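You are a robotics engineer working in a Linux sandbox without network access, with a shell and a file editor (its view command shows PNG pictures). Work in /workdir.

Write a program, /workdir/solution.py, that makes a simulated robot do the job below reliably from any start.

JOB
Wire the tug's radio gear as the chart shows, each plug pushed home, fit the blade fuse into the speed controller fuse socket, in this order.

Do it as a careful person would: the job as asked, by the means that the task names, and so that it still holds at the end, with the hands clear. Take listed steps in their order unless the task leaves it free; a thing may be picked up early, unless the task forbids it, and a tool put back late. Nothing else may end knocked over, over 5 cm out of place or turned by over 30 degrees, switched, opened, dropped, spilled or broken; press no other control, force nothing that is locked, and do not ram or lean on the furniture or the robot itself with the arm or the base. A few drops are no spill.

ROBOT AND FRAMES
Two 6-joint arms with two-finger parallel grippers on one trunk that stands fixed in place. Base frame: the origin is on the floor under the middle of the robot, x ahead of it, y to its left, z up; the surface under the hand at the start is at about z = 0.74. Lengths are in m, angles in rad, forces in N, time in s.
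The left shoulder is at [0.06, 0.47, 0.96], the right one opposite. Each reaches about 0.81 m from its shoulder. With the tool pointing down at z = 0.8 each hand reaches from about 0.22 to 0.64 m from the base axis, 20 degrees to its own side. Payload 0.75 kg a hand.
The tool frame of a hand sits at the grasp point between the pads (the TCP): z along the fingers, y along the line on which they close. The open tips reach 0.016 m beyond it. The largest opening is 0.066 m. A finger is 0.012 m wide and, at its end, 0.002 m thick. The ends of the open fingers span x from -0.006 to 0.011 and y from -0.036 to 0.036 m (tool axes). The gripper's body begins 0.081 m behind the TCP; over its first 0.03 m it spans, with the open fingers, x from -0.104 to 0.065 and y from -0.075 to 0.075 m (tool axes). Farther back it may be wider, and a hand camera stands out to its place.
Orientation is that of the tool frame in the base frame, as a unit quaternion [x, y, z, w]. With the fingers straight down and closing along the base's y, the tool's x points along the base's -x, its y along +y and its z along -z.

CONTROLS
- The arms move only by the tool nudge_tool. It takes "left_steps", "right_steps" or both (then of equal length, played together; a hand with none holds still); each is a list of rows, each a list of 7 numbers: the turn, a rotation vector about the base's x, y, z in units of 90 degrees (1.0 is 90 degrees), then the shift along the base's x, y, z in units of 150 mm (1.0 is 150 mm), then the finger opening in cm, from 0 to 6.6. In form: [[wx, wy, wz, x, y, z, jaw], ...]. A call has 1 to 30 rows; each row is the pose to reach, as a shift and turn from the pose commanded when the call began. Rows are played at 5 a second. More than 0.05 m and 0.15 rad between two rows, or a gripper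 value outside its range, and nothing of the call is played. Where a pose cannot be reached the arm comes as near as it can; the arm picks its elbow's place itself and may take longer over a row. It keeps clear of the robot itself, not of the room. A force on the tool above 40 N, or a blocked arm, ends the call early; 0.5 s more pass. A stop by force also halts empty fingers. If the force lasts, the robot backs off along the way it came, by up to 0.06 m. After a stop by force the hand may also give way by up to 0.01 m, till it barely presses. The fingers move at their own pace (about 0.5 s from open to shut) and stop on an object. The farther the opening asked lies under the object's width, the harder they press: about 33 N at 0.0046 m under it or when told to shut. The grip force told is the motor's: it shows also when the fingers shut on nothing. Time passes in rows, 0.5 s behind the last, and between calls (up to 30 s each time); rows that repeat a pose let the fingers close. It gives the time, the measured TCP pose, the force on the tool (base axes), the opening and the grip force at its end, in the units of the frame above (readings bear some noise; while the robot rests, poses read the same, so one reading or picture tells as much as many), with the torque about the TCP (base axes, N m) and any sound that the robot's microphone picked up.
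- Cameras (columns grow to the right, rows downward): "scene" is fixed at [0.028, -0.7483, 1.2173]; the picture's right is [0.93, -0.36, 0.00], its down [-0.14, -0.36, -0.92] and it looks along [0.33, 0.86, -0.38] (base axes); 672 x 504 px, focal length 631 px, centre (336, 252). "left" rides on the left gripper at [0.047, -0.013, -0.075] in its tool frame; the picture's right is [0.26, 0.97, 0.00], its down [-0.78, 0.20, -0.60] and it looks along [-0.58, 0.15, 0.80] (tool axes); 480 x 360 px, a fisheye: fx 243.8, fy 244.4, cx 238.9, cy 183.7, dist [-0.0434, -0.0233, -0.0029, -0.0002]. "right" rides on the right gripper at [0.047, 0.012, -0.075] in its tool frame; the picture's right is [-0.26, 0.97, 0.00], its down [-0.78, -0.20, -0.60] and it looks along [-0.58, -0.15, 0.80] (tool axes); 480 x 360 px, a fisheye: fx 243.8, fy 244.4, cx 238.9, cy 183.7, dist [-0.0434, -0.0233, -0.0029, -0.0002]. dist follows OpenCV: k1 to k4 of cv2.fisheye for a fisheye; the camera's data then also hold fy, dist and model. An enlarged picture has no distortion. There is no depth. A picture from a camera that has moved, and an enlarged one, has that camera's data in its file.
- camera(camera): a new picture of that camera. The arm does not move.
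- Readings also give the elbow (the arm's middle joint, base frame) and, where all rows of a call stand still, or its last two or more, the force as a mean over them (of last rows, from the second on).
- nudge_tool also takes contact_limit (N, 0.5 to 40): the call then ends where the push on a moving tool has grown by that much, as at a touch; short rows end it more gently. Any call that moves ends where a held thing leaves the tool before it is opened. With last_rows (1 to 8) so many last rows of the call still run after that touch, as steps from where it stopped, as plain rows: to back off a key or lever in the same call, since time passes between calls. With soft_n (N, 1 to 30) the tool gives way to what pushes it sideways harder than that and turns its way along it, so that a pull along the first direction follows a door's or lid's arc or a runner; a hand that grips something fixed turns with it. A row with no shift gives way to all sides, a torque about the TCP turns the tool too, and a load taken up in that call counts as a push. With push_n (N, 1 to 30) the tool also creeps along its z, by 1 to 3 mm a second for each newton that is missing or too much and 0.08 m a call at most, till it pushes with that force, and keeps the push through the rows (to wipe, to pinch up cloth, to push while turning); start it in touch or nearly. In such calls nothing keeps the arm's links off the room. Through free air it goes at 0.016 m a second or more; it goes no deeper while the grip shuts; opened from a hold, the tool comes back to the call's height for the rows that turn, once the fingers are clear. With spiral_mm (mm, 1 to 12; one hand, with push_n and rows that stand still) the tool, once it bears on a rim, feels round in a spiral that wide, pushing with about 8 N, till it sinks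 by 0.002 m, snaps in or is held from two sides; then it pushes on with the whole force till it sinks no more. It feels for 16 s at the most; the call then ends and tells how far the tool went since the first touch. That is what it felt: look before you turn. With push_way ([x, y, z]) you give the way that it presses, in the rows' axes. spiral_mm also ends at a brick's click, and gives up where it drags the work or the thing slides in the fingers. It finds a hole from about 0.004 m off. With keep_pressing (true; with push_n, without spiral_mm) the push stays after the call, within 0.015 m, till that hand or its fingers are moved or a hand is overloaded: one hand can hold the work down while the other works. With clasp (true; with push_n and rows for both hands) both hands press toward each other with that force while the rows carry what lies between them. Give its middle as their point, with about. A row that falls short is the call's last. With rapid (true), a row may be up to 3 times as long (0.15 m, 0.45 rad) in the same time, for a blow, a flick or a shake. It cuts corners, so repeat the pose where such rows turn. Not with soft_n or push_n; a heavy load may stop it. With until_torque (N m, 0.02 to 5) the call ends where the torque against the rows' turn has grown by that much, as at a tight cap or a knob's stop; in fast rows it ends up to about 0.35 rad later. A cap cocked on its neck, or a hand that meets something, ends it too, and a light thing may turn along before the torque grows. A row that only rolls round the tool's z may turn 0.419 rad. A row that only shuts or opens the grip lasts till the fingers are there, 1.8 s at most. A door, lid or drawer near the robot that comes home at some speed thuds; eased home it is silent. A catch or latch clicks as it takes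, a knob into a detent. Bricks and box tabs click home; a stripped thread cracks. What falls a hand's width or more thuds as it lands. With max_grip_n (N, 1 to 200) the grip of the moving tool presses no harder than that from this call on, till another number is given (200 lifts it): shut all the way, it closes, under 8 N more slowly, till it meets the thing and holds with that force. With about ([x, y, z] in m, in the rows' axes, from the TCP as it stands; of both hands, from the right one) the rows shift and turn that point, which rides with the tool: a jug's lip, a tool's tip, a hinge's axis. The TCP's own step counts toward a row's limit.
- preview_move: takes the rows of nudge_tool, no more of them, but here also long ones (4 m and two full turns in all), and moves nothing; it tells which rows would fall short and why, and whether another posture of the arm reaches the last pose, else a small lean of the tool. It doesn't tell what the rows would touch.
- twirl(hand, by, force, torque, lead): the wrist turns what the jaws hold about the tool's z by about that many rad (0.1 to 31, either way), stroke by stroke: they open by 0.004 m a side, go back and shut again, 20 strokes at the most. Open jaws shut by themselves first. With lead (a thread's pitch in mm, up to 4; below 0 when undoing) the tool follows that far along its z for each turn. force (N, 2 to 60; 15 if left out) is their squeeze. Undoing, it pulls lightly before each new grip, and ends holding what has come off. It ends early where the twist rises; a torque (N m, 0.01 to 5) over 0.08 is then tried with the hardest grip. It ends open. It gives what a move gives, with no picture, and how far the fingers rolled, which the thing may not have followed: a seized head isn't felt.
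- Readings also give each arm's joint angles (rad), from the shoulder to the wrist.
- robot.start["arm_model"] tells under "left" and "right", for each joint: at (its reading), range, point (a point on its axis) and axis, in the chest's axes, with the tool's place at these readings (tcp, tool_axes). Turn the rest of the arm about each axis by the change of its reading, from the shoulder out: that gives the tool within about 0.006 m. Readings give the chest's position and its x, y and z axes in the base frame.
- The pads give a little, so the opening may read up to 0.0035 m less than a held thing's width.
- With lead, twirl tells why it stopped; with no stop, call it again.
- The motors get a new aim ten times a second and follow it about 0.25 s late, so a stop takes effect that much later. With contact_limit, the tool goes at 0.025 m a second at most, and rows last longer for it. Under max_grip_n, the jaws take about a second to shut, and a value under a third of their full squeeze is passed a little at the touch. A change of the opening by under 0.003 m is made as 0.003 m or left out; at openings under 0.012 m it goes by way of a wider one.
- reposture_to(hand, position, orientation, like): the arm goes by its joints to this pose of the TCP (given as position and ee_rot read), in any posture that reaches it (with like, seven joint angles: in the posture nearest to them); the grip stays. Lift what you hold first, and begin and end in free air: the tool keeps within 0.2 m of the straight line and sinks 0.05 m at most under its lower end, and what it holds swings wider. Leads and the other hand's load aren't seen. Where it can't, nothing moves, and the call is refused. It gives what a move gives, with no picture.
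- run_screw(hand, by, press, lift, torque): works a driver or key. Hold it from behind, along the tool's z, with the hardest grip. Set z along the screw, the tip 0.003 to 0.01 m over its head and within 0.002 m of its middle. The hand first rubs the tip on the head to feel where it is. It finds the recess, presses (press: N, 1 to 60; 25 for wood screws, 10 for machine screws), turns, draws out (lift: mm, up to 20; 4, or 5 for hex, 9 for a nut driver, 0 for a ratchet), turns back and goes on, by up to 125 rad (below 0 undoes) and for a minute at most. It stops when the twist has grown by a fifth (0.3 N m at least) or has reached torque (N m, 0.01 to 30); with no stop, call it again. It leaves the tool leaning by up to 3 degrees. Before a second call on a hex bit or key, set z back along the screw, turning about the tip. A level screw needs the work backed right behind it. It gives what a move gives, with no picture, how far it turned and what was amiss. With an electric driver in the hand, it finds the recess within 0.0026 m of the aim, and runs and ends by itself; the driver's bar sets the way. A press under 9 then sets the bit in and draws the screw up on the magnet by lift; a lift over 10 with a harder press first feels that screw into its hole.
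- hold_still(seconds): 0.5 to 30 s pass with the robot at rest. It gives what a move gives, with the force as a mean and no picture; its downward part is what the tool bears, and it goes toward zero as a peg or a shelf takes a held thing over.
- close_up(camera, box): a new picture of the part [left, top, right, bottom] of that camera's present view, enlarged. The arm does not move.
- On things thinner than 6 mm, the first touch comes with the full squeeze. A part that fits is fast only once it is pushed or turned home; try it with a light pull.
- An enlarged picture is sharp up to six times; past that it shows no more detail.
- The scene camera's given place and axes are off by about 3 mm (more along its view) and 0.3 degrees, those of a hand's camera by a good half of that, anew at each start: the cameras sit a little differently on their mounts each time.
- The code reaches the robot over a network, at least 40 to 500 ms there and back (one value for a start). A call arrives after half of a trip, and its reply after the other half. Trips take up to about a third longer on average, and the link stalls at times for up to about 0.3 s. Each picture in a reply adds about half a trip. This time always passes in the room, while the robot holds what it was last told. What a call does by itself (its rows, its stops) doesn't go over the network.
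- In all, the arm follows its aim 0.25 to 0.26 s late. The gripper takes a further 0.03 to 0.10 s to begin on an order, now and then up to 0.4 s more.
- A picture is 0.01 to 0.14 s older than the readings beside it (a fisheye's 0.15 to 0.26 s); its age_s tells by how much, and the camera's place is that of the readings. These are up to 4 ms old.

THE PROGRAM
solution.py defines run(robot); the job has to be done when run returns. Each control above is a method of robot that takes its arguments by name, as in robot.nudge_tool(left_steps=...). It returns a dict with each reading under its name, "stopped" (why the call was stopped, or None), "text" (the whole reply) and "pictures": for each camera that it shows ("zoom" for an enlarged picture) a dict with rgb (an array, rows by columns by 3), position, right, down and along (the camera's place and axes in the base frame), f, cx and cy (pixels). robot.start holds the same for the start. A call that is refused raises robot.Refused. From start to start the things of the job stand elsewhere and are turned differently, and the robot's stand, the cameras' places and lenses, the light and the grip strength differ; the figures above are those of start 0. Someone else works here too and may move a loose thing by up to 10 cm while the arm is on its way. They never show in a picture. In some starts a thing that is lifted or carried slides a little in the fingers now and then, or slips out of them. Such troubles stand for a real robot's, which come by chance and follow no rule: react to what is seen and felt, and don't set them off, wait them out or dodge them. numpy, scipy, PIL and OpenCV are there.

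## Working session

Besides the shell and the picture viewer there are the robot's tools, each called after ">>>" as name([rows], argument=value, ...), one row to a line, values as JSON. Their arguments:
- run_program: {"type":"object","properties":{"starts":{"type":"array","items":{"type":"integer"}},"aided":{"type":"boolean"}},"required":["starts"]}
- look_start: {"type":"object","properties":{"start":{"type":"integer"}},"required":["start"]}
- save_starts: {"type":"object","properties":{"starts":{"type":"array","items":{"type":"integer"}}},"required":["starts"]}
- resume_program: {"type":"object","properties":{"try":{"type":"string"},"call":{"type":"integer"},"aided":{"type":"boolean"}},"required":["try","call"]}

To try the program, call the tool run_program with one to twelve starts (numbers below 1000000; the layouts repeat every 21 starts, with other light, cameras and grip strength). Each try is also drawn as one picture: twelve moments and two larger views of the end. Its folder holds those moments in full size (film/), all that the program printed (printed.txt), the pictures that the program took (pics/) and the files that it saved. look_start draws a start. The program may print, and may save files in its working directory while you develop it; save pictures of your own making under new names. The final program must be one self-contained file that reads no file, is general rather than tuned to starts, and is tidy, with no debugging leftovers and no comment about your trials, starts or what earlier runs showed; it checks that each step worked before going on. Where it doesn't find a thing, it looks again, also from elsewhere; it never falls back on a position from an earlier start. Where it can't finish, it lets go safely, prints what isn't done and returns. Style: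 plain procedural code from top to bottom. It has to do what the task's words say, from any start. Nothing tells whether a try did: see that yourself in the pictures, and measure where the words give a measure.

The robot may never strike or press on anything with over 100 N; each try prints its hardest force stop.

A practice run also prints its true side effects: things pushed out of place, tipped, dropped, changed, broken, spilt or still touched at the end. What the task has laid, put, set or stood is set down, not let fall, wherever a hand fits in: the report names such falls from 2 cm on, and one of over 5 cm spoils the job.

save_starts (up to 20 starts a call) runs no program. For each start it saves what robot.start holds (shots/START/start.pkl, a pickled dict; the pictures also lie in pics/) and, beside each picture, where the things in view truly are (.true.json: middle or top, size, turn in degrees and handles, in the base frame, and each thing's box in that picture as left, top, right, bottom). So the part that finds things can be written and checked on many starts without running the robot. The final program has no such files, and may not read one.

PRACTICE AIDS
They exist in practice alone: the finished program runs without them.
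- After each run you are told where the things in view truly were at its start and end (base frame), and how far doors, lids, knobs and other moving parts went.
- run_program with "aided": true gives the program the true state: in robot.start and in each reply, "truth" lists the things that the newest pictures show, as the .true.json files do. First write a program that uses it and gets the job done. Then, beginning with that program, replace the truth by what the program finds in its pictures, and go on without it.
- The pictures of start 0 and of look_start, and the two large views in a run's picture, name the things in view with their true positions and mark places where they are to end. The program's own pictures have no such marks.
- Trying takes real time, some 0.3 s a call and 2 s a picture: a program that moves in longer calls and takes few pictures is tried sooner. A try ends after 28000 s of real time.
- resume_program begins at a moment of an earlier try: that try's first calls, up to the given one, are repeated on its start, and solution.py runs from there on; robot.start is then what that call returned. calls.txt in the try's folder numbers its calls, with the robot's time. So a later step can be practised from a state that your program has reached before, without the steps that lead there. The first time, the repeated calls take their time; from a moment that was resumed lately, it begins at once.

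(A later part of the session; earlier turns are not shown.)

```bash
cd /workdir && cat src/f_work.py
```

```text
# ---------------------------------------------------------------- the survey

# Shifts of the perch (ahead, outward, up) for looking again from elsewhere, and how far out each one looks.
GLANCES = [(0, 0, 0, 0.18), (0.08, 0.03, -0.05, 0.06), (-0.02, -0.03, -0.1, 0.18), (0.04, 0.16, -0.05, 0.22)]


def go_to_perch(arm, glance=0):
    """Go high over the arm's half of the table, to look on and be out of the other's way."""
    if arm.get("glance") == glance:
        return
    side, here = -arm["side"], true_tool(arm)
    position = place(arm["frame"], [0.28, side * 0.17, TABLE + 0.42])
    position[1] = side * max(side * position[1], 0.13)
    position += np.multiply(GLANCES[glance][:3], [1, side, 1])
    sight = np.array([-0.13, side * GLANCES[glance][3], 0]) - position - [-0.05, 0, 0.07]
    axes = hand_axes(0, np.arctan2(sight[0], -sight[2]) - 8 * DEG, np.arctan2(sight[1], -sight[2]))
    arm["jaw"] = OPEN
    move_through(arm, [raised(here, 0.12), pose(axes, position)], 0.045)
    arm["glance"] = glance


def calibrate_posture(arm, axes, y):
    """Calibrate an arm against the gear with its hand turned the way it will push; True if that worked."""
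    arm["glance"] = None
    for x, z in ((-0.115, 0.25), (-0.14, 0.23), (-0.09, 0.27)):
        move_through(arm, [pose(axes, [x, y, z] - axes @ arm["mount"][:3, 3])], 0.04)
        view = photograph(arm, np.array([0, y, 0.05]), 0.15)
        camera, marks = sight_board(view, view["pose"], (2 * DEG, 0.003))
        note("calib", arm["hand"], marks >= 5, marks)
        if marks >= 5:
            calibrate_arm(arm, view, camera)
            note("   ", turn_vector(arm["twist"]) / DEG, arm["frame"][:3, 3])
            return True
    return False


def set_up(arms):
    """Calibrate both arms against the gear; False if one of them does not find it."""
    for arm in arms:
        move_through(arm, [pose(hand_axes(0, -10 * DEG), [0.30, -0.17 * arm["side"], TABLE + 0.28])], 0.045)
    for arm in arms:
        side = -arm["side"]
        calibrate_hand(arm)
        for y, pitch in ((0.17, 32), (0.1, 38), (0.25, 28), (0.1, 24)):
            arm["frame"], arm["twist"] = np.eye(4), np.eye(4)
            move_through(arm, [pose(hand_axes(0, pitch * DEG), [0.30, y * side, TABLE + 0.28])], 0.045)
            if find_gear(arm) and calibrate_posture(arm, hand_axes(0, 14 * DEG, -side * 6 * DEG), 0.14 * side):
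                break
        else:
            return False
        arm["calibrated"] = True
        go_to_perch(arm)
    return True


def look_over(arms, seated, glance):
    """A view of the table from each arm's perch, corrected by the marks on the gear."""
    views = []
    for arm in arms:
        go_to_perch(arm, glance)
    for arm in arms:
        view = photograph(arm, np.array([-0.135, -0.18 * arm["side"], 0]), 0.25)
        camera, marks = sight_board(view, view["pose"], (1.5 * DEG, 0.003))
        note("  marks", arm["hand"], marks)
        view["arm"], view["fix"] = arm, camera @ inverse(view["pose"]) if marks >= 5 else np.eye(4)
        view["pose"] = view["fix"] @ view["pose"]
        views.append(mask_view(view, obstacles(seated)))
    return views


def look_closer(views, spot, size):
    """An enlarged picture of a spot from the perch whose fingers hide it least, or else from the nearer one."""
    around = spot + box_corners([[-0.015, -0.015, 0], [0.015, 0.015, 0]])
    view = max(views, key=lambda view: look_up(mask_view(dict(view)), 1, around).sum() - view["arm"]["side"] * spot[1])
    close = photograph(view["arm"], place(inverse(view["fix"]), spot), size)
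    close["pose"] = view["fix"] @ close["pose"]
    return mask_view(close)


def inspect_socket(views, kind, socket):
    """The part that sticks in a socket, with how far it stands out, or None."""
    home = home_pose(socket)
    view = look_closer(views, home[:3, 3], 0.045)
    view["pose"] = refine_board(view, view["pose"], (0.3 * DEG, 0.0005), view["pose"])[0]
    found, seen = fit_outline(view, outline_of(kind), short_of(home, 0.003), [1e-4, 0.02, 0.03, 0.008, 0.002, 0.0003],
                              {3: (0.008, 17), 4: (0.003, 7)})
    out = -place(inverse(home), found[:3, 3])[0]
    note("inspect", socket, round(out / MM, 1), round(seen, 2))
    return {"kind": kind, "pose": found, "view": view, "socket": socket, "out": out} if seen > 0.35 else None


def loose_parts(views, kinds, seated):
    """The parts on the table. A fuse is looked at closely for the way its blades point."""
    parts = take_stock(views, kinds)
    closer = [mask_view(look_closer(views, part["pose"][:3, 3], 0.04), obstacles(seated)) for part in parts if part["kind"] == "orange"]
    fuses = sorted(take_stock(closer, ["orange"]), key=lambda part: -part["seen"] - 5 * blade_contrast(part["view"], part["pose"]))
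    note("fuses", [(np.round(p["pose"][:3, 3] / MM).tolist(), round(p["seen"], 2), round(float(blade_contrast(p["view"], p["pose"])), 3)) for p in fuses])
    return [part for part in parts if part["kind"] in LEADS] + fuses[:1]


def pinned_leads(views, kinds, seated):
    """The leads that something lies across."""
    places = []
    for view in views if len(kinds) > 1 else []:
        places += [spot for spot in meeting_places(view, kinds) if -view["arm"]["side"] * spot[1] > -0.02
                   and abs(spot[1]) < 0.33 and spot[0] < 0 and all(np.linalg.norm(spot - other) > 0.025 for other in places)]
    return set().union(*(covered_leads(mask_view(look_closer(views, spot, 0.05), obstacles(seated)), kinds) for spot in places))


# ---------------------------------------------------------------- handling

def short_of(home, distance):
    return home @ pose(position=-distance * X)


def holding(arm):
    return arm["jaw"] == 0 and -0.004 < arm["opening"] - arm["width"] < 0.001


def look_again(arm, part, seated, reach, tilt):
    """The part as the hand's camera sees it now, or None if it is not within reach of where it was."""
    view = photograph(arm, part["pose"][:3, 3], 0.024 + 1.25 * reach)
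    if "socket" not in part:
        mask_view(view, obstacles(seated))
    if part["kind"] == "cable":
        frames = [frame @ pose(turn(Z * np.pi * (frame[:3, 0] @ part["pose"][:3, 0] < 0))) for frame in find_stretches(view, part["lead"])]
        found = min(frames, key=lambda frame: np.linalg.norm((frame - part["pose"])[:3, 3]), default=None)
        near = found is not None and np.linalg.norm((found - part["pose"])[:3, 3]) < reach + 0.006
        return {**part, "pose": found, "view": view} if near else None
    rocking, count = 0.06 if part["kind"] == "orange" else 1e-4, 2 * int(4 + reach / 0.004) + 1
    found, seen = fit_outline(view, outline_of(part["kind"]), part["pose"], [rocking, 0.08, 0.3, 0.01, 0.01, 0.003],
                              {1: (tilt, 3), 2: (0.16, 5), 3: (reach, count), 4: (reach, count)})
    note("again", (inverse(part["pose"]) @ found)[:3, 3] / MM, turn_vector(inverse(part["pose"]) @ found) / DEG, found[2, 3], seen)
    return {**part, "pose": found, "view": view} if seen > (0.35 if "socket" in part else 0.5) else None


def take_hold(move, seated, setbacks):
    """Take a part with the best grip that a close look allows; True if it is in the fingers."""
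    arm, part = move["arm"], move["part"]
    arm["glance"] = None
    hover = hovering(part["pose"] @ move["taking"], HOVER)
    if not move_through(arm, [shifted(hover, 0.04 * Z), hover], 0.04):
        return False
    part = look_again(arm, part, seated, *((0.012, 0.1) if "socket" in part else (0.024, 0.3)))
    if part is None or part["kind"] in LEADS and "socket" not in part and setbacks < 4 and crossed(part):
        note("NOT TAKEN", "gone" if part is None else "crossed")
        return False
    moves = relay_moves(arm, part, seated, move["choices"]) if "landing" in move else direct_moves(arm, part, seated)
    moves = [other for other in moves if other.get("socket") == move.get("socket")]
    if not moves:
        note("NOT TAKEN", "no way")
        return False
    move.update(min(moves, key=lambda other: other["cost"] + min(setbacks, 1.5) * CHANCE.random()))
    note("grip", move["cost"], "pitch", move["pitch"], "inset", (place(move["grip"], FINGERTIP)[0] + half_sizes(part["kind"])[0]) / MM, "open", move["opening"], "width", move["width"], "lean", np.linalg.norm(turn_vector(move["taking"] @ inverse(move["grip"]))) / DEG)
    arm["jaw"], arm["width"] = move["opening"], move["width"]
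    move_through(arm, [hovering(part["pose"] @ move["taking"], height) for height in (HOVER, 0.021)], 0.02)
    part = look_again(arm, part, seated, 0.006, 0.1)
    if part is None:
        note("NOT TAKEN", "gone")
        return False
    tool = part["pose"] @ move["taking"]
    settle_at(arm, hovering(tool, 0.021), 0.002)
    sinking = 0 if "socket" in part else 0.004 if part["kind"] == "cable" else 0.0015
    move_through(arm, [hovering(tool, -sinking)], 0.007, touching=True)
    note("down", (inverse(tool) @ true_tool(arm))[:3, 3] / MM)
    if true_tool(arm)[2, 3] < tool[2, 3] + 0.007:
        set_jaw(arm, 0)
        note("shut", arm["opening"])
    if not holding(arm):
        note("NOT TAKEN", "no hold")
        let_go(arm)
    return holding(arm)


def let_go(arm):
    set_jaw(arm, min(arm["jaw"] or max(arm["width"], arm["opening"]) + 0.007, OPEN))
    move_through(arm, [hovering(true_tool(arm), 0.035)], 0.012)


def set_down(arm, kind, tool):
    """Carry what is held to a pose on the table, and let go of it if it gets there."""
    height = 0.1 if kind == "orange" else 0.07
    if move_through(arm, [raised(true_tool(arm), height), raised(tool, height), shifted(tool, 0.025 * Z)]) and holding(arm):
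        move_through(arm, [shifted(tool, -0.003 * Z)], 0.007, touching=True)
        if true_tool(arm)[2, 3] < tool[2, 3] + 0.015:
            let_go(arm)


def measure_grip(arm, kind, grip):
    """The grip as a picture shows it, or None if the part is not seen in the fingers."""
    view = photograph(arm, place(true_tool(arm) @ inverse(grip), 0.002 * X * (1 if kind == "orange" else -1)), 0.026)
    tool = view["pose"] @ inverse(view["mount"])
    prior = tool @ inverse(grip)
    rocking = 0.02 if kind == "orange" else 1e-4
    part, seen = fit_outline(view, outline_of(kind), prior, [rocking, 0.3, 0.02, 0.004, 0.001, 0.002],
                             {1: (0.5, 17), 3: (0.008, 9), 5: (0.004, 5)})
    note("  held", turn_vector(inverse(prior) @ part) / DEG, (inverse(prior) @ part)[:3, 3] / MM, seen)
    return inverse(part) @ tool if seen > 0.4 else None


def sight_socket(arm, socket, reach):
    """Shift the arm's calibration so that the socket is where a picture shows it; the shift, or None."""
    if socket == "fuse":
        view = photograph(arm, FUSE_SOCKET, 0.025 + reach)
        label, seen = fit_outline(view, label_outline, pose(position=FUSE_SOCKET), [1e-4] * 3 + [0.004, 0.004, reach / 3],
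                                  {3: (reach, 17), 4: (reach, 17)})
        shift = label[:3, 3] - FUSE_SOCKET
    else:
        view = photograph(arm, np.array([0, SOCKETS[socket], SOCKET_Z]), 0.011 + reach)
        shift, seen = fit_ring(view, socket, reach / MM)
    note("  socket", shift / MM, seen)
    if seen < 0.45:
        return None
    arm["frame"] = shifted(arm["frame"], -shift)
    return shift


def line_up(arm, kind, socket, home, grip):
    """Bring the pin or the blades just before the socket, by sight; the grip as last seen, or None."""
    prong = BLADES if kind == "orange" else LEADS[kind]["pin"]
    aside = home[:3, :3] @ Y * np.sign(arm["mount"][1, 3]) * (0 if kind == "orange" else 0.005)
    for gap, tries in ((0.022, 2), (0.007, 3)):
        for _ in range(tries):
            goal = shifted(short_of(home, prong + gap), aside * (gap > 0.01))
            if not settle_at(arm, goal @ grip, gap / 8) or not holding(arm):
                return None
            grip = measure_grip(arm, kind, grip)
            if grip is None or clearance(home @ grip, arm["width"], BLOCKS) < 0:
                return None
            shift = sight_socket(arm, socket, 0.45 * gap)
            probe(arm, None, kind, grip)
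            if shift is not None and np.linalg.norm((true_tool(arm) @ inverse(grip) - goal)[:3, 3]) < 0.35 * gap:
                break
        if shift is None:
            return None
    return grip if settle_at(arm, short_of(home, prong + 0.003) @ grip, 0.0008) else None


def jacobian(arm, joints):
    return np.array([tool_for(arm, joints + 1e-5 * step)[:3, 3] - tool_for(arm, joints)[:3, 3] for step in np.eye(6)]).T / 1e-5


def push_step(arm, tool, way, force):
    """Aim at a tool pose and push beyond it, along a way, with a force."""
    joints = joints_for(arm, read_tool(arm, tool), 0)
    joints = arm["joints"] if joints is None else joints
    lead = np.clip((joints - arm["joints"]) / 0.0008, -1, 1) * arm["band"]
    return play(arm, [joints + lead + jacobian(arm, joints).T @ arm["frame"][:3, :3].T @ way * force / STIFFNESS] * 2)


def press(arm, way, forces):
    """Push what is held a little farther along a way, then ease off; True if it snapped."""
    sounds = [push_step(arm, shifted(true_tool(arm), MM * way), way, force)["text"] for force in forces]
    sounds.append(play(arm, [arm["joints"]] * 2)["text"])
    arm["lead"] = np.zeros(6)
    return "snap" in "".join(sounds)


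def push_home(arm, home, grip, prong):
    """Push a part in, a millimetre or a newton at a time; True if it snaps home.

    A part that sticks under the full push is cocked in its socket: its rear end is swayed to free it.
    """
    move_through(arm, [short_of(home, prong - 0.002) @ grip], 0.004, touching=True)
    sways = list(np.interp(np.arange(18), [0, 3, 4, 5, 9, 13, 17], [-0.7, -2.8, -1, 1, 3, 0, -3]) * MM)
    force, sway, snapped = 0, 0, False
    out = -place(inverse(home) @ true_tool(arm), inverse(grip)[:3, 3])[0]
    for _ in range(50):
        reply = push_step(arm, home @ pose(position=[MM - out, 0, sway]) @ grip, home[:3, 0], force)
        before, out = out, -place(inverse(home) @ true_tool(arm), inverse(grip)[:3, 3])[0]
        note("  push", force, round(sway / MM, 1), np.round(place(inverse(home) @ true_tool(arm), inverse(grip)[:3, 3]) / MM, 1), np.round(reply[arm["hand"] + "_ft_force"]))
        snapped = "snap" in reply["text"]
        missed = force > 10 and out > prong - 0.002
        if snapped or missed or reply["stopped"] or out < -0.003 or not sways:
            break
        if before - out > 0.0015:
            force = max(force - 0.5, 0)
        elif before - out < 0.0005 and force < 16:
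            force += 1.25
        elif before - out < 0.0005:
            sway = sways.pop(0)
    return press(arm, home[:3, 0], [9] * snapped) or snapped


def fit_part(move, seated, setbacks):
    """Carry a part to its socket and push it home; True if it snapped in and was let go.

    After a miss, the aim is varied.
    """
    arm, kind, socket, grip = move["arm"], move["part"]["kind"], move["socket"], move["grip"]
    prong, blocks = BLADES if kind == "orange" else LEADS[kind]["pin"], obstacles(seated)
    home = home_pose(socket, best_roll(arm, kind, socket, grip, blocks)[1])
    if "socket" in move["part"]:
        path = [shifted(true_tool(arm), -0.035 * home[:3, 0])]
    elif kind == "orange":
        path = [raised(true_tool(arm), 0.13)] + [shifted(home, stop) @ grip for stop in ((-0.12, 0, 0.07), (-0.02, 0, 0.05), (0, 0, 0.04))]
    else:
        stops = [(-0.16, 0, 0.04)] * (len(open_sockets(kind, seated)) == 2) + [(-0.07, 0, 0.03), (-0.05, 0, 0)]
        path = [shifted(home, stop) @ grip for stop in stops]
    if not move_through(arm, path):
        return False
    for attempt in range(3):
        grip = line_up(arm, kind, socket, home, grip) if holding(arm) else None
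        if grip is None:
            note("LOST", arm["opening"])
            return False
        move["grip"] = grip
        note("ENTER", kind, socket, "roll", turn_vector(home)[0] / DEG, "pitch", np.arcsin(grip[0, 2]) / DEG)
        aim = (0.0007 if kind == "orange" else -0.0015) * Z + min(attempt + setbacks, 3) * CHANCE.uniform(-0.6, 0.6, 3) * [0, MM, MM]
        snapped = push_home(arm, home @ pose(position=aim), grip, prong)
        note("RESULT", kind, socket, snapped)
        probe(arm, None, kind, grip)
        if snapped:
            let_go(arm)
            return True
        move_through(arm, [short_of(home, prong + 0.02) @ grip], 0.008, touching=True)
    return False


def give_up(arms, move, seated, room):
    """Lay a part that is still in the fingers back on the table: in a good place, or else clear of the gear."""
    arm, part, kind = move["arm"], move["part"], move["part"]["kind"]
    here = true_tool(arm)
    retreat = shifted(here, [min(-0.07 - here[0, 3], 0), 0, 0.04 * (kind == "orange")])
    move_through(arm, [raised(here, retreat[2, 3]), retreat])
    landing = best_landing(arm, landings(arms, part, seated, room), move["grip"], obstacles(seated))[1]
    if landing is not None and holding(arm):
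        set_down(arm, kind, landing @ move["grip"])
    if holding(arm):
        put_down_here(arm)


def put_down_here(arm):
    """Lower what is held until the table or a taut cable stops it, and let go."""
    here = true_tool(arm)
    move_through(arm, [shifted(here, (0.012 - here[2, 3]) * Z)], 0.007, touching=True)
    let_go(arm)


# ---------------------------------------------------------------- the job

ROUNDS = 50
NEARLY_HOME = 0.0032


def choose_move(arms, views, parts, seated, room, setbacks, failures, searching):
    """The best thing to do next, or None.

    The uppermost lead goes first, so that no two wind round each other. What has failed at a spot is put off. After a
    long search, a lead is pulled at to bring a plug to light.
    """
    wiring = [kind for kind in LEADS if open_sockets(kind, seated)]
    pinned = pinned_leads(views, wiring + ["orange"] * bool(wiring), seated)
    note("SURVEY", pinned, [(p["kind"], np.round(p["pose"][:2, 3] / MM).tolist(), round(np.arctan2(p["pose"][1, 0], p["pose"][0, 0]) / DEG)) for p in parts])
    moves = []
    for part in parts:
        kind = part["kind"]
        if "socket" in part:
            moves += [{**move, "cost": move["cost"] - 12} for arm in arms for move in direct_moves(arm, part, seated)]
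        elif kind == "orange":
            moves += fuse_moves(arms, part, seated, room, setbacks[kind])
        else:
            moves += plug_moves(arms, views, part, [other for other in parts if "socket" not in other], seated, room, setbacks[kind])
    for kind in wiring if searching else []:
        moves += [{**move, "cost": move["cost"] + 5} for move in tug_moves(arms, views, kind, None, seated, room)]

    def failed(move):
        return sum(np.linalg.norm((move["part"]["pose"] - spot)[:2, 3]) < 0.015 for spot in failures)

    def cost(move):
        part = move["part"]
        kind = part.get("lead", part["kind"])
        winding = 0 if kind not in pinned or "socket" in part else 6 if "lead" in part else 14
        return move["cost"] + winding + 2 * failed(move) + setbacks[kind] * (1 + CHANCE.random())

    return min((move for move in moves if searching or failed(move) < 3), key=cost, default=None)


def carry_out(arms, move, seated, room, setbacks):
    """Take a part and fit it, press it home or move it; True if that went as planned."""
    arm, part, kind = move["arm"], move["part"], move["part"]["kind"]
    note("MOVE", arm["hand"], kind, part["pose"][:2, 3], move.get("socket") or move["landing"][:2, 3], move["cost"], part.get("out", ""))
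    at_table = at_socket = arm["frame"], arm["twist"]
    if move.get("socket") == "fuse":
        calibrate_posture(arm, (home_pose("fuse") @ move["grip"])[:3, :3], FUSE_SOCKET[1] - 0.05 * arm["side"])
        at_socket = arm["frame"], arm["twist"]
    arm["frame"], arm["twist"] = at_socket if "socket" in part else at_table
    done = take_hold(move, seated, setbacks)
    if done and "socket" not in part:
        done = move_through(arm, [shifted(true_tool(arm), 0.07 * Z)], 0.02) and holding(arm)
    if done and "landing" in move:
        set_down(arm, kind, move["landing"] @ move["grip"])
    elif done and part.get("out", 1) < NEARLY_HOME:
        press(arm, home_pose(move["socket"])[:3, 0], [3, 6, 9, 11, 13])
        let_go(arm)
    elif done:
        arm["frame"], arm["twist"] = at_socket
        done = fit_part(move, seated, setbacks)
    arm["frame"], arm["twist"] = at_table
    if holding(arm):
        give_up(arms, move, seated, room)
    return done


def review(views, doubtful, seated, pressed, searching):
    """Inspect the doubtful sockets and bring the seated ones up to date; the parts that stand out of theirs."""
    stuck = []
    for socket, kind in list(doubtful.items()):
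        part = inspect_socket(views, kind, socket)
        if part is None and socket in seated and not searching:
            continue
        seated.pop(socket, None)
        if part is not None and part["out"] > (0.0025 if socket in pressed else 0.0015 if "fuse" in seated else 0.001):
            stuck.append(part)
            continue
        if part is not None:
            seated[socket] = kind
        del doubtful[socket]
    return stuck


def do_job(arms, seated):
    """Look, choose a move and make it, until every part is seen home in its socket."""
    setbacks = dict.fromkeys(CHART, 0)
    doubtful, pressed, failures, glance = {}, set(), [], 0
    for _ in range(ROUNDS):
        views = look_over(arms, seated, glance % len(GLANCES))
        searching = glance >= len(GLANCES) - 1
        stuck = review(views, doubtful, seated, pressed, searching)
        if len(seated) == 9 and not doubtful:
            return
        move = None
        if len(stuck) == len(doubtful):
            views = [mask_view(view, obstacles(seated)) for view in views]
            parts = loose_parts(views, [kind for kind in CHART if open_sockets(kind, seated)], seated)
            room = free_room(views)
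            move = choose_move(arms, views, stuck + parts, seated, room, setbacks, failures, searching)
        if move is None:
            glance += 1
            if glance > 2 * len(GLANCES):
                return
            continue
        part, socket = move["part"], move.get("socket")
        kind = part.get("lead", part["kind"])
        done = carry_out(arms, move, seated, room, setbacks[kind])
        setbacks[kind] += 0.5 * (socket is None) if done else 1
        failures += [] if done else [part["pose"]]
        glance = int(socket == "fuse")
        if socket is not None:
            doubtful[socket] = kind
        if socket is not None and done:
            seated[socket] = kind
            if part.get("out", 1) < NEARLY_HOME:
                pressed.add(socket)
            elif len(seated) >= 8:
                doubtful.update(seated)


def run(robot):
    arms, seated = [make_arm(robot, hand) for hand in HANDS], {}
    try:
        if set_up(arms):
            do_job(arms, seated)
        else:
            print("The radio gear was not found.")
    except robot.Refused as refusal:
        print("A call was refused:", refusal)
    for arm in arms:
        if holding(arm):
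            put_down_here(arm)
        if arm["calibrated"]:
            go_to_perch(arm)
    note("SEATED", len(seated), seated)
    undone = [socket for sockets in CHART.values() for socket in sockets if socket not in seated]
    print("Not done: " + ", ".join(undone) if undone else "All eight plugs and the fuse are home.")
```

```bash
cd /workdir && mkdir -p old/v5 && cp src/*.py old/v5/ && grep -ln "rays(\|wrap(" *.py | tr '\n' ' '; python3 final.py | head -1; awk 'length > 120 {print FILENAME": "FNR": "length": "$0}' solution.py; cat sub.py; cat x7.py; cat mk; cat xlog.py | head -60
```

```text
solution.py t8.py 1626 lines; unused: {'wrap', 'rays'} ; longest 139
solution.py: 255: 121:         found = [(mark, match) for mark in MARKS for match in match_mark(view, white, camera, mark, radius, 0.5 * MM)[:1]
solution.py: 319: 122:     return sample(view["open"], spots.reshape(-1, spots.shape[-2], 2)).reshape(spots.shape[:-1]) * in_picture(view, spots)
solution.py: 481: 126:     return {"orange": FUSE, "fuse sideways": FUSE[[1, 0, 2]] + BLADES / 2 * Y, "cable": np.array([0.006, CABLE, CABLE])}[kind]
solution.py: 489: 123:         for corner, rise, outward in ((outer, [0.2, side * 0.442, -1], side * Y), (front, [-0.365, side * 0.103, -1], -X)):
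solution.py: 589: 122:     count = int(np.ceil(max(np.linalg.norm(goal[:3, 3] - here[:3, 3]) / step, abs(last - first).max() / (4.5 * step), 1)))
solution.py: 677: 123: TABLE_GRID = np.stack(np.meshgrid(np.arange(-0.36, 0.12, MM), np.arange(-0.46, 0.46, MM), [0], indexing="ij"), -1)[:, :, 0]
solution.py: 813: 122:         cable = place(plug, [[[x, y, 0] for y in np.linspace(-0.005, 0.005, 11)] for x in np.linspace(-0.026, -0.033, 8)])
solution.py: 844: 125:             fits = [fit_outline(view, fuse_outline, pose(turn(Z * (angle * DEG + way)), [*np.multiply(middle, MM), FUSE[2]]),
solution.py: 848: 122:                 found.append((max((fuse, fuse @ pose(turn(Z * np.pi))), key=lambda way: blade_contrast(view, way)), seen))
solution.py: 915: 130:     for part in sorted(found, key=lambda part: np.linalg.norm((part["pose"] - part["view"]["pose"])[:3, 3]) - 0.3 * part["seen"]):
solution.py: 926: 121: GRIPPER_BODY = np.array([[x, y, -0.081] for x in np.linspace(-0.104, 0.065, 20) for y in np.linspace(-0.075, 0.075, 18)])
solution.py: 928: 122: HAND_BALLS = np.array([[0, 26, -15, 43], [0, -26, -15, 43], [0, 27, -84, 66], [0, -27, -84, 66], [-76, 0, -141, 60]]) * MM
solution.py: 952: 128:     return min(np.maximum(blocks[:, 0] - points, points - blocks[:, 1]).max(2).min(), points[len(fingers):, 0, 2].min() - 0.015)
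solution.py: 956: 121:     """A cost for reaching a pose. It grows as the wrist gets farther than easy from the shoulder, and near the stand."""
solution.py: 1071: 123:     pushing = [min(best_roll(arm, kind, socket, grip, blocks)[0] for socket in open_sockets(kind, seated)) for arm in arms]
solution.py: 1113: 125:         ways += [{**way, "part": part, "cost": way["cost"] + 3, "grip": frame @ way["grip"], "taking": frame @ way["taking"]}
solution.py: 1118: 123:             moves[way["pitch"], way["width"]] = {**way, "cost": way["cost"] + cost, "landing": landing, "choices": choices}
solution.py: 1135: 127:         moves += [{**move, "cost": move["cost"] + cost} for arm in arms for move in relay_moves(arm, stretch, seated, choices)]
solution.py: 1153: 121:         moves += [{**move, "cost": move["cost"] + 2} for arm in arms for move in relay_moves(arm, plug, seated, choices)]
solution.py: 1156: 124:         moves += [{**move, "cost": move["cost"] + 2 * snagged} for move in tug_moves(arms, views, kind, plug, seated, room)]
solution.py: 1171: 121:         moves += [{**move, "cost": move["cost"] + 2} for arm in arms for move in relay_moves(arm, fuse, seated, choices)]
solution.py: 1265: 136:     closer = [mask_view(look_closer(views, part["pose"][:3, 3], 0.04), obstacles(seated)) for part in parts if part["kind"] == "orange"]
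solution.py: 1266: 131:     fuses = sorted(take_stock(closer, ["orange"]), key=lambda part: -part["seen"] - 5 * blade_contrast(part["view"], part["pose"]))
solution.py: 1275: 125:                    and abs(spot[1]) < 0.33 and spot[0] < 0 and all(np.linalg.norm(spot - other) > 0.025 for other in places)]
solution.py: 1276: 128:     return set().union(*(covered_leads(mask_view(look_closer(views, spot, 0.05), obstacles(seated)), kinds) for spot in places))
solution.py: 1295: 139:         frames = [frame @ pose(turn(Z * np.pi * (frame[:3, 0] @ part["pose"][:3, 0] < 0))) for frame in find_stretches(view, part["lead"])]
solution.py: 1344: 124:     if move_through(arm, [raised(true_tool(arm), height), raised(tool, height), shifted(tool, 0.025 * Z)]) and holding(arm):
solution.py: 1365: 122:         label, seen = fit_outline(view, label_outline, pose(position=FUSE_SOCKET), [1e-4] * 3 + [0.004, 0.004, reach / 3],
solution.py: 1398: 127:     return np.array([tool_for(arm, joints + 1e-5 * step)[:3, 3] - tool_for(arm, joints)[:3, 3] for step in np.eye(6)]).T / 1e-5
solution.py: 1453: 139:         path = [raised(true_tool(arm), 0.13)] + [shifted(home, stop) @ grip for stop in ((-0.12, 0, 0.07), (-0.02, 0, 0.05), (0, 0, 0.04))]
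solution.py: 1464: 133:         aim = (0.0007 if kind == "orange" else -0.0015) * Z + min(attempt + setbacks, 3) * CHANCE.uniform(-0.6, 0.6, 3) * [0, MM, MM]
solution.py: 1515: 133:             moves += plug_moves(arms, views, part, [other for other in parts if "socket" not in other], seated, room, setbacks[kind])
def sub(path, old, new, count=1):
    path = '/workdir/src/' + path
    s = open(path).read(); assert old in s, (path, old[:60]); open(path, 'w').write(s.replace(old, new, count))
def between(path, first, last, new):
    """Replace from the start of first up to (not including) last."""
    path = '/workdir/src/' + path
    s = open(path).read(); a = s.index(first); b = s.index(last, a + 1) if last else len(s)
    open(path, 'w').write(s[:a] + new + s[b:])
ROUNDS = 26
#!/bin/bash
cd /workdir; cat xcommon.py "$@" > tmp/x.py; ./build.sh tmp/x.py


import pickle, time, sys, traceback
LOG = []
REPLAY = globals().get('REPLAY')
class Rec:
    def __init__(s, robot):
        s._r = robot; s.start = robot.start; s.Refused = getattr(robot, 'Refused', Exception); s.old = []
        if REPLAY:
            s.old = pickle.load(open('/workdir/runs/%s/log.pkl' % REPLAY[0], 'rb'))[:REPLAY[1] + 1]; s.start = s.old[0]
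        LOG.append(dict(s.start, name='start', kw={}, n=0))
    def __getattr__(s, name):
        def call(**kw):
            if len(LOG) < len(s.old):
                r = s.old[len(LOG)]; assert r['name'] == name, (len(LOG), name, r['name'])
                if len(LOG) == len(s.old) - 1: NOTES.clear()
            else:
                r = getattr(s._r, name)(**kw)
            LOG.append(dict(r, name=name, kw=kw, n=len(LOG)))
            if 'left_position' in r:
                extra = [l for l in r['text'].split('\n') if not l.startswith(('stops so far', 'stopped in', 'left_', 'right_', 'time_s', 'chest', 'left joints', 'right joints'))]
                if extra or r['stopped']: note('   <%d> %s %s' % (len(LOG) - 1, r['stopped'], extra))
            return r
        return call
NOTES = []
def note(*a):
    if a[0] == '': return
    NOTES.append('[%d] ' % (len(LOG) - 1) + ' '.join(str(np.round(x, 4 if np.abs(x).max() < 1 else 1)) if isinstance(x, (np.ndarray, float)) else str(x) for x in a))
def state(**k): pass
def probe(arm, view, kind, grip):
    truth = LOG[-1].get('truth')
    if not truth: return
    name = 'blade fuse' if kind == 'orange' else kind + ' plug'
    yo = round(-arm['frame'][1, 3] / 0.05) * 0.05
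    P = true_tool(arm) @ inverse(grip)
    c = place(P, X * (0.006 if kind == 'orange' else (LEADS[kind]['pin'] - 0.01) / 2)) + [0.515, yo, 0.74]
    t = min([t for t in truth if t['name'] == name], key=lambda t: np.linalg.norm(c - t['centre']), default=None)
    if t: note('    truth-est', np.round((t['centre'] - c) / MM, 1), 'at', np.round((np.array(t['centre']) - [0.515, yo, 0.74]) / MM, 1), 'tilt', t.get('tilt'), 'est', round(90 + np.arcsin(P[2, 0]) / DEG, 1))
np.set_printoptions(precision=4, suppress=True, linewidth=200)
main = run
def run(robot):
    t = time.time()
    try:
        main(Rec(robot))
    except Exception:
        NOTES.append(traceback.format_exc()); print(traceback.format_exc()[-400:])
    NOTES.append('real %.0f s' % (time.time() - t))
    open('notes.txt', 'w').write('\n'.join(NOTES) + '\n')
    pickle.dump(LOG, open('log.pkl', 'wb'))
```

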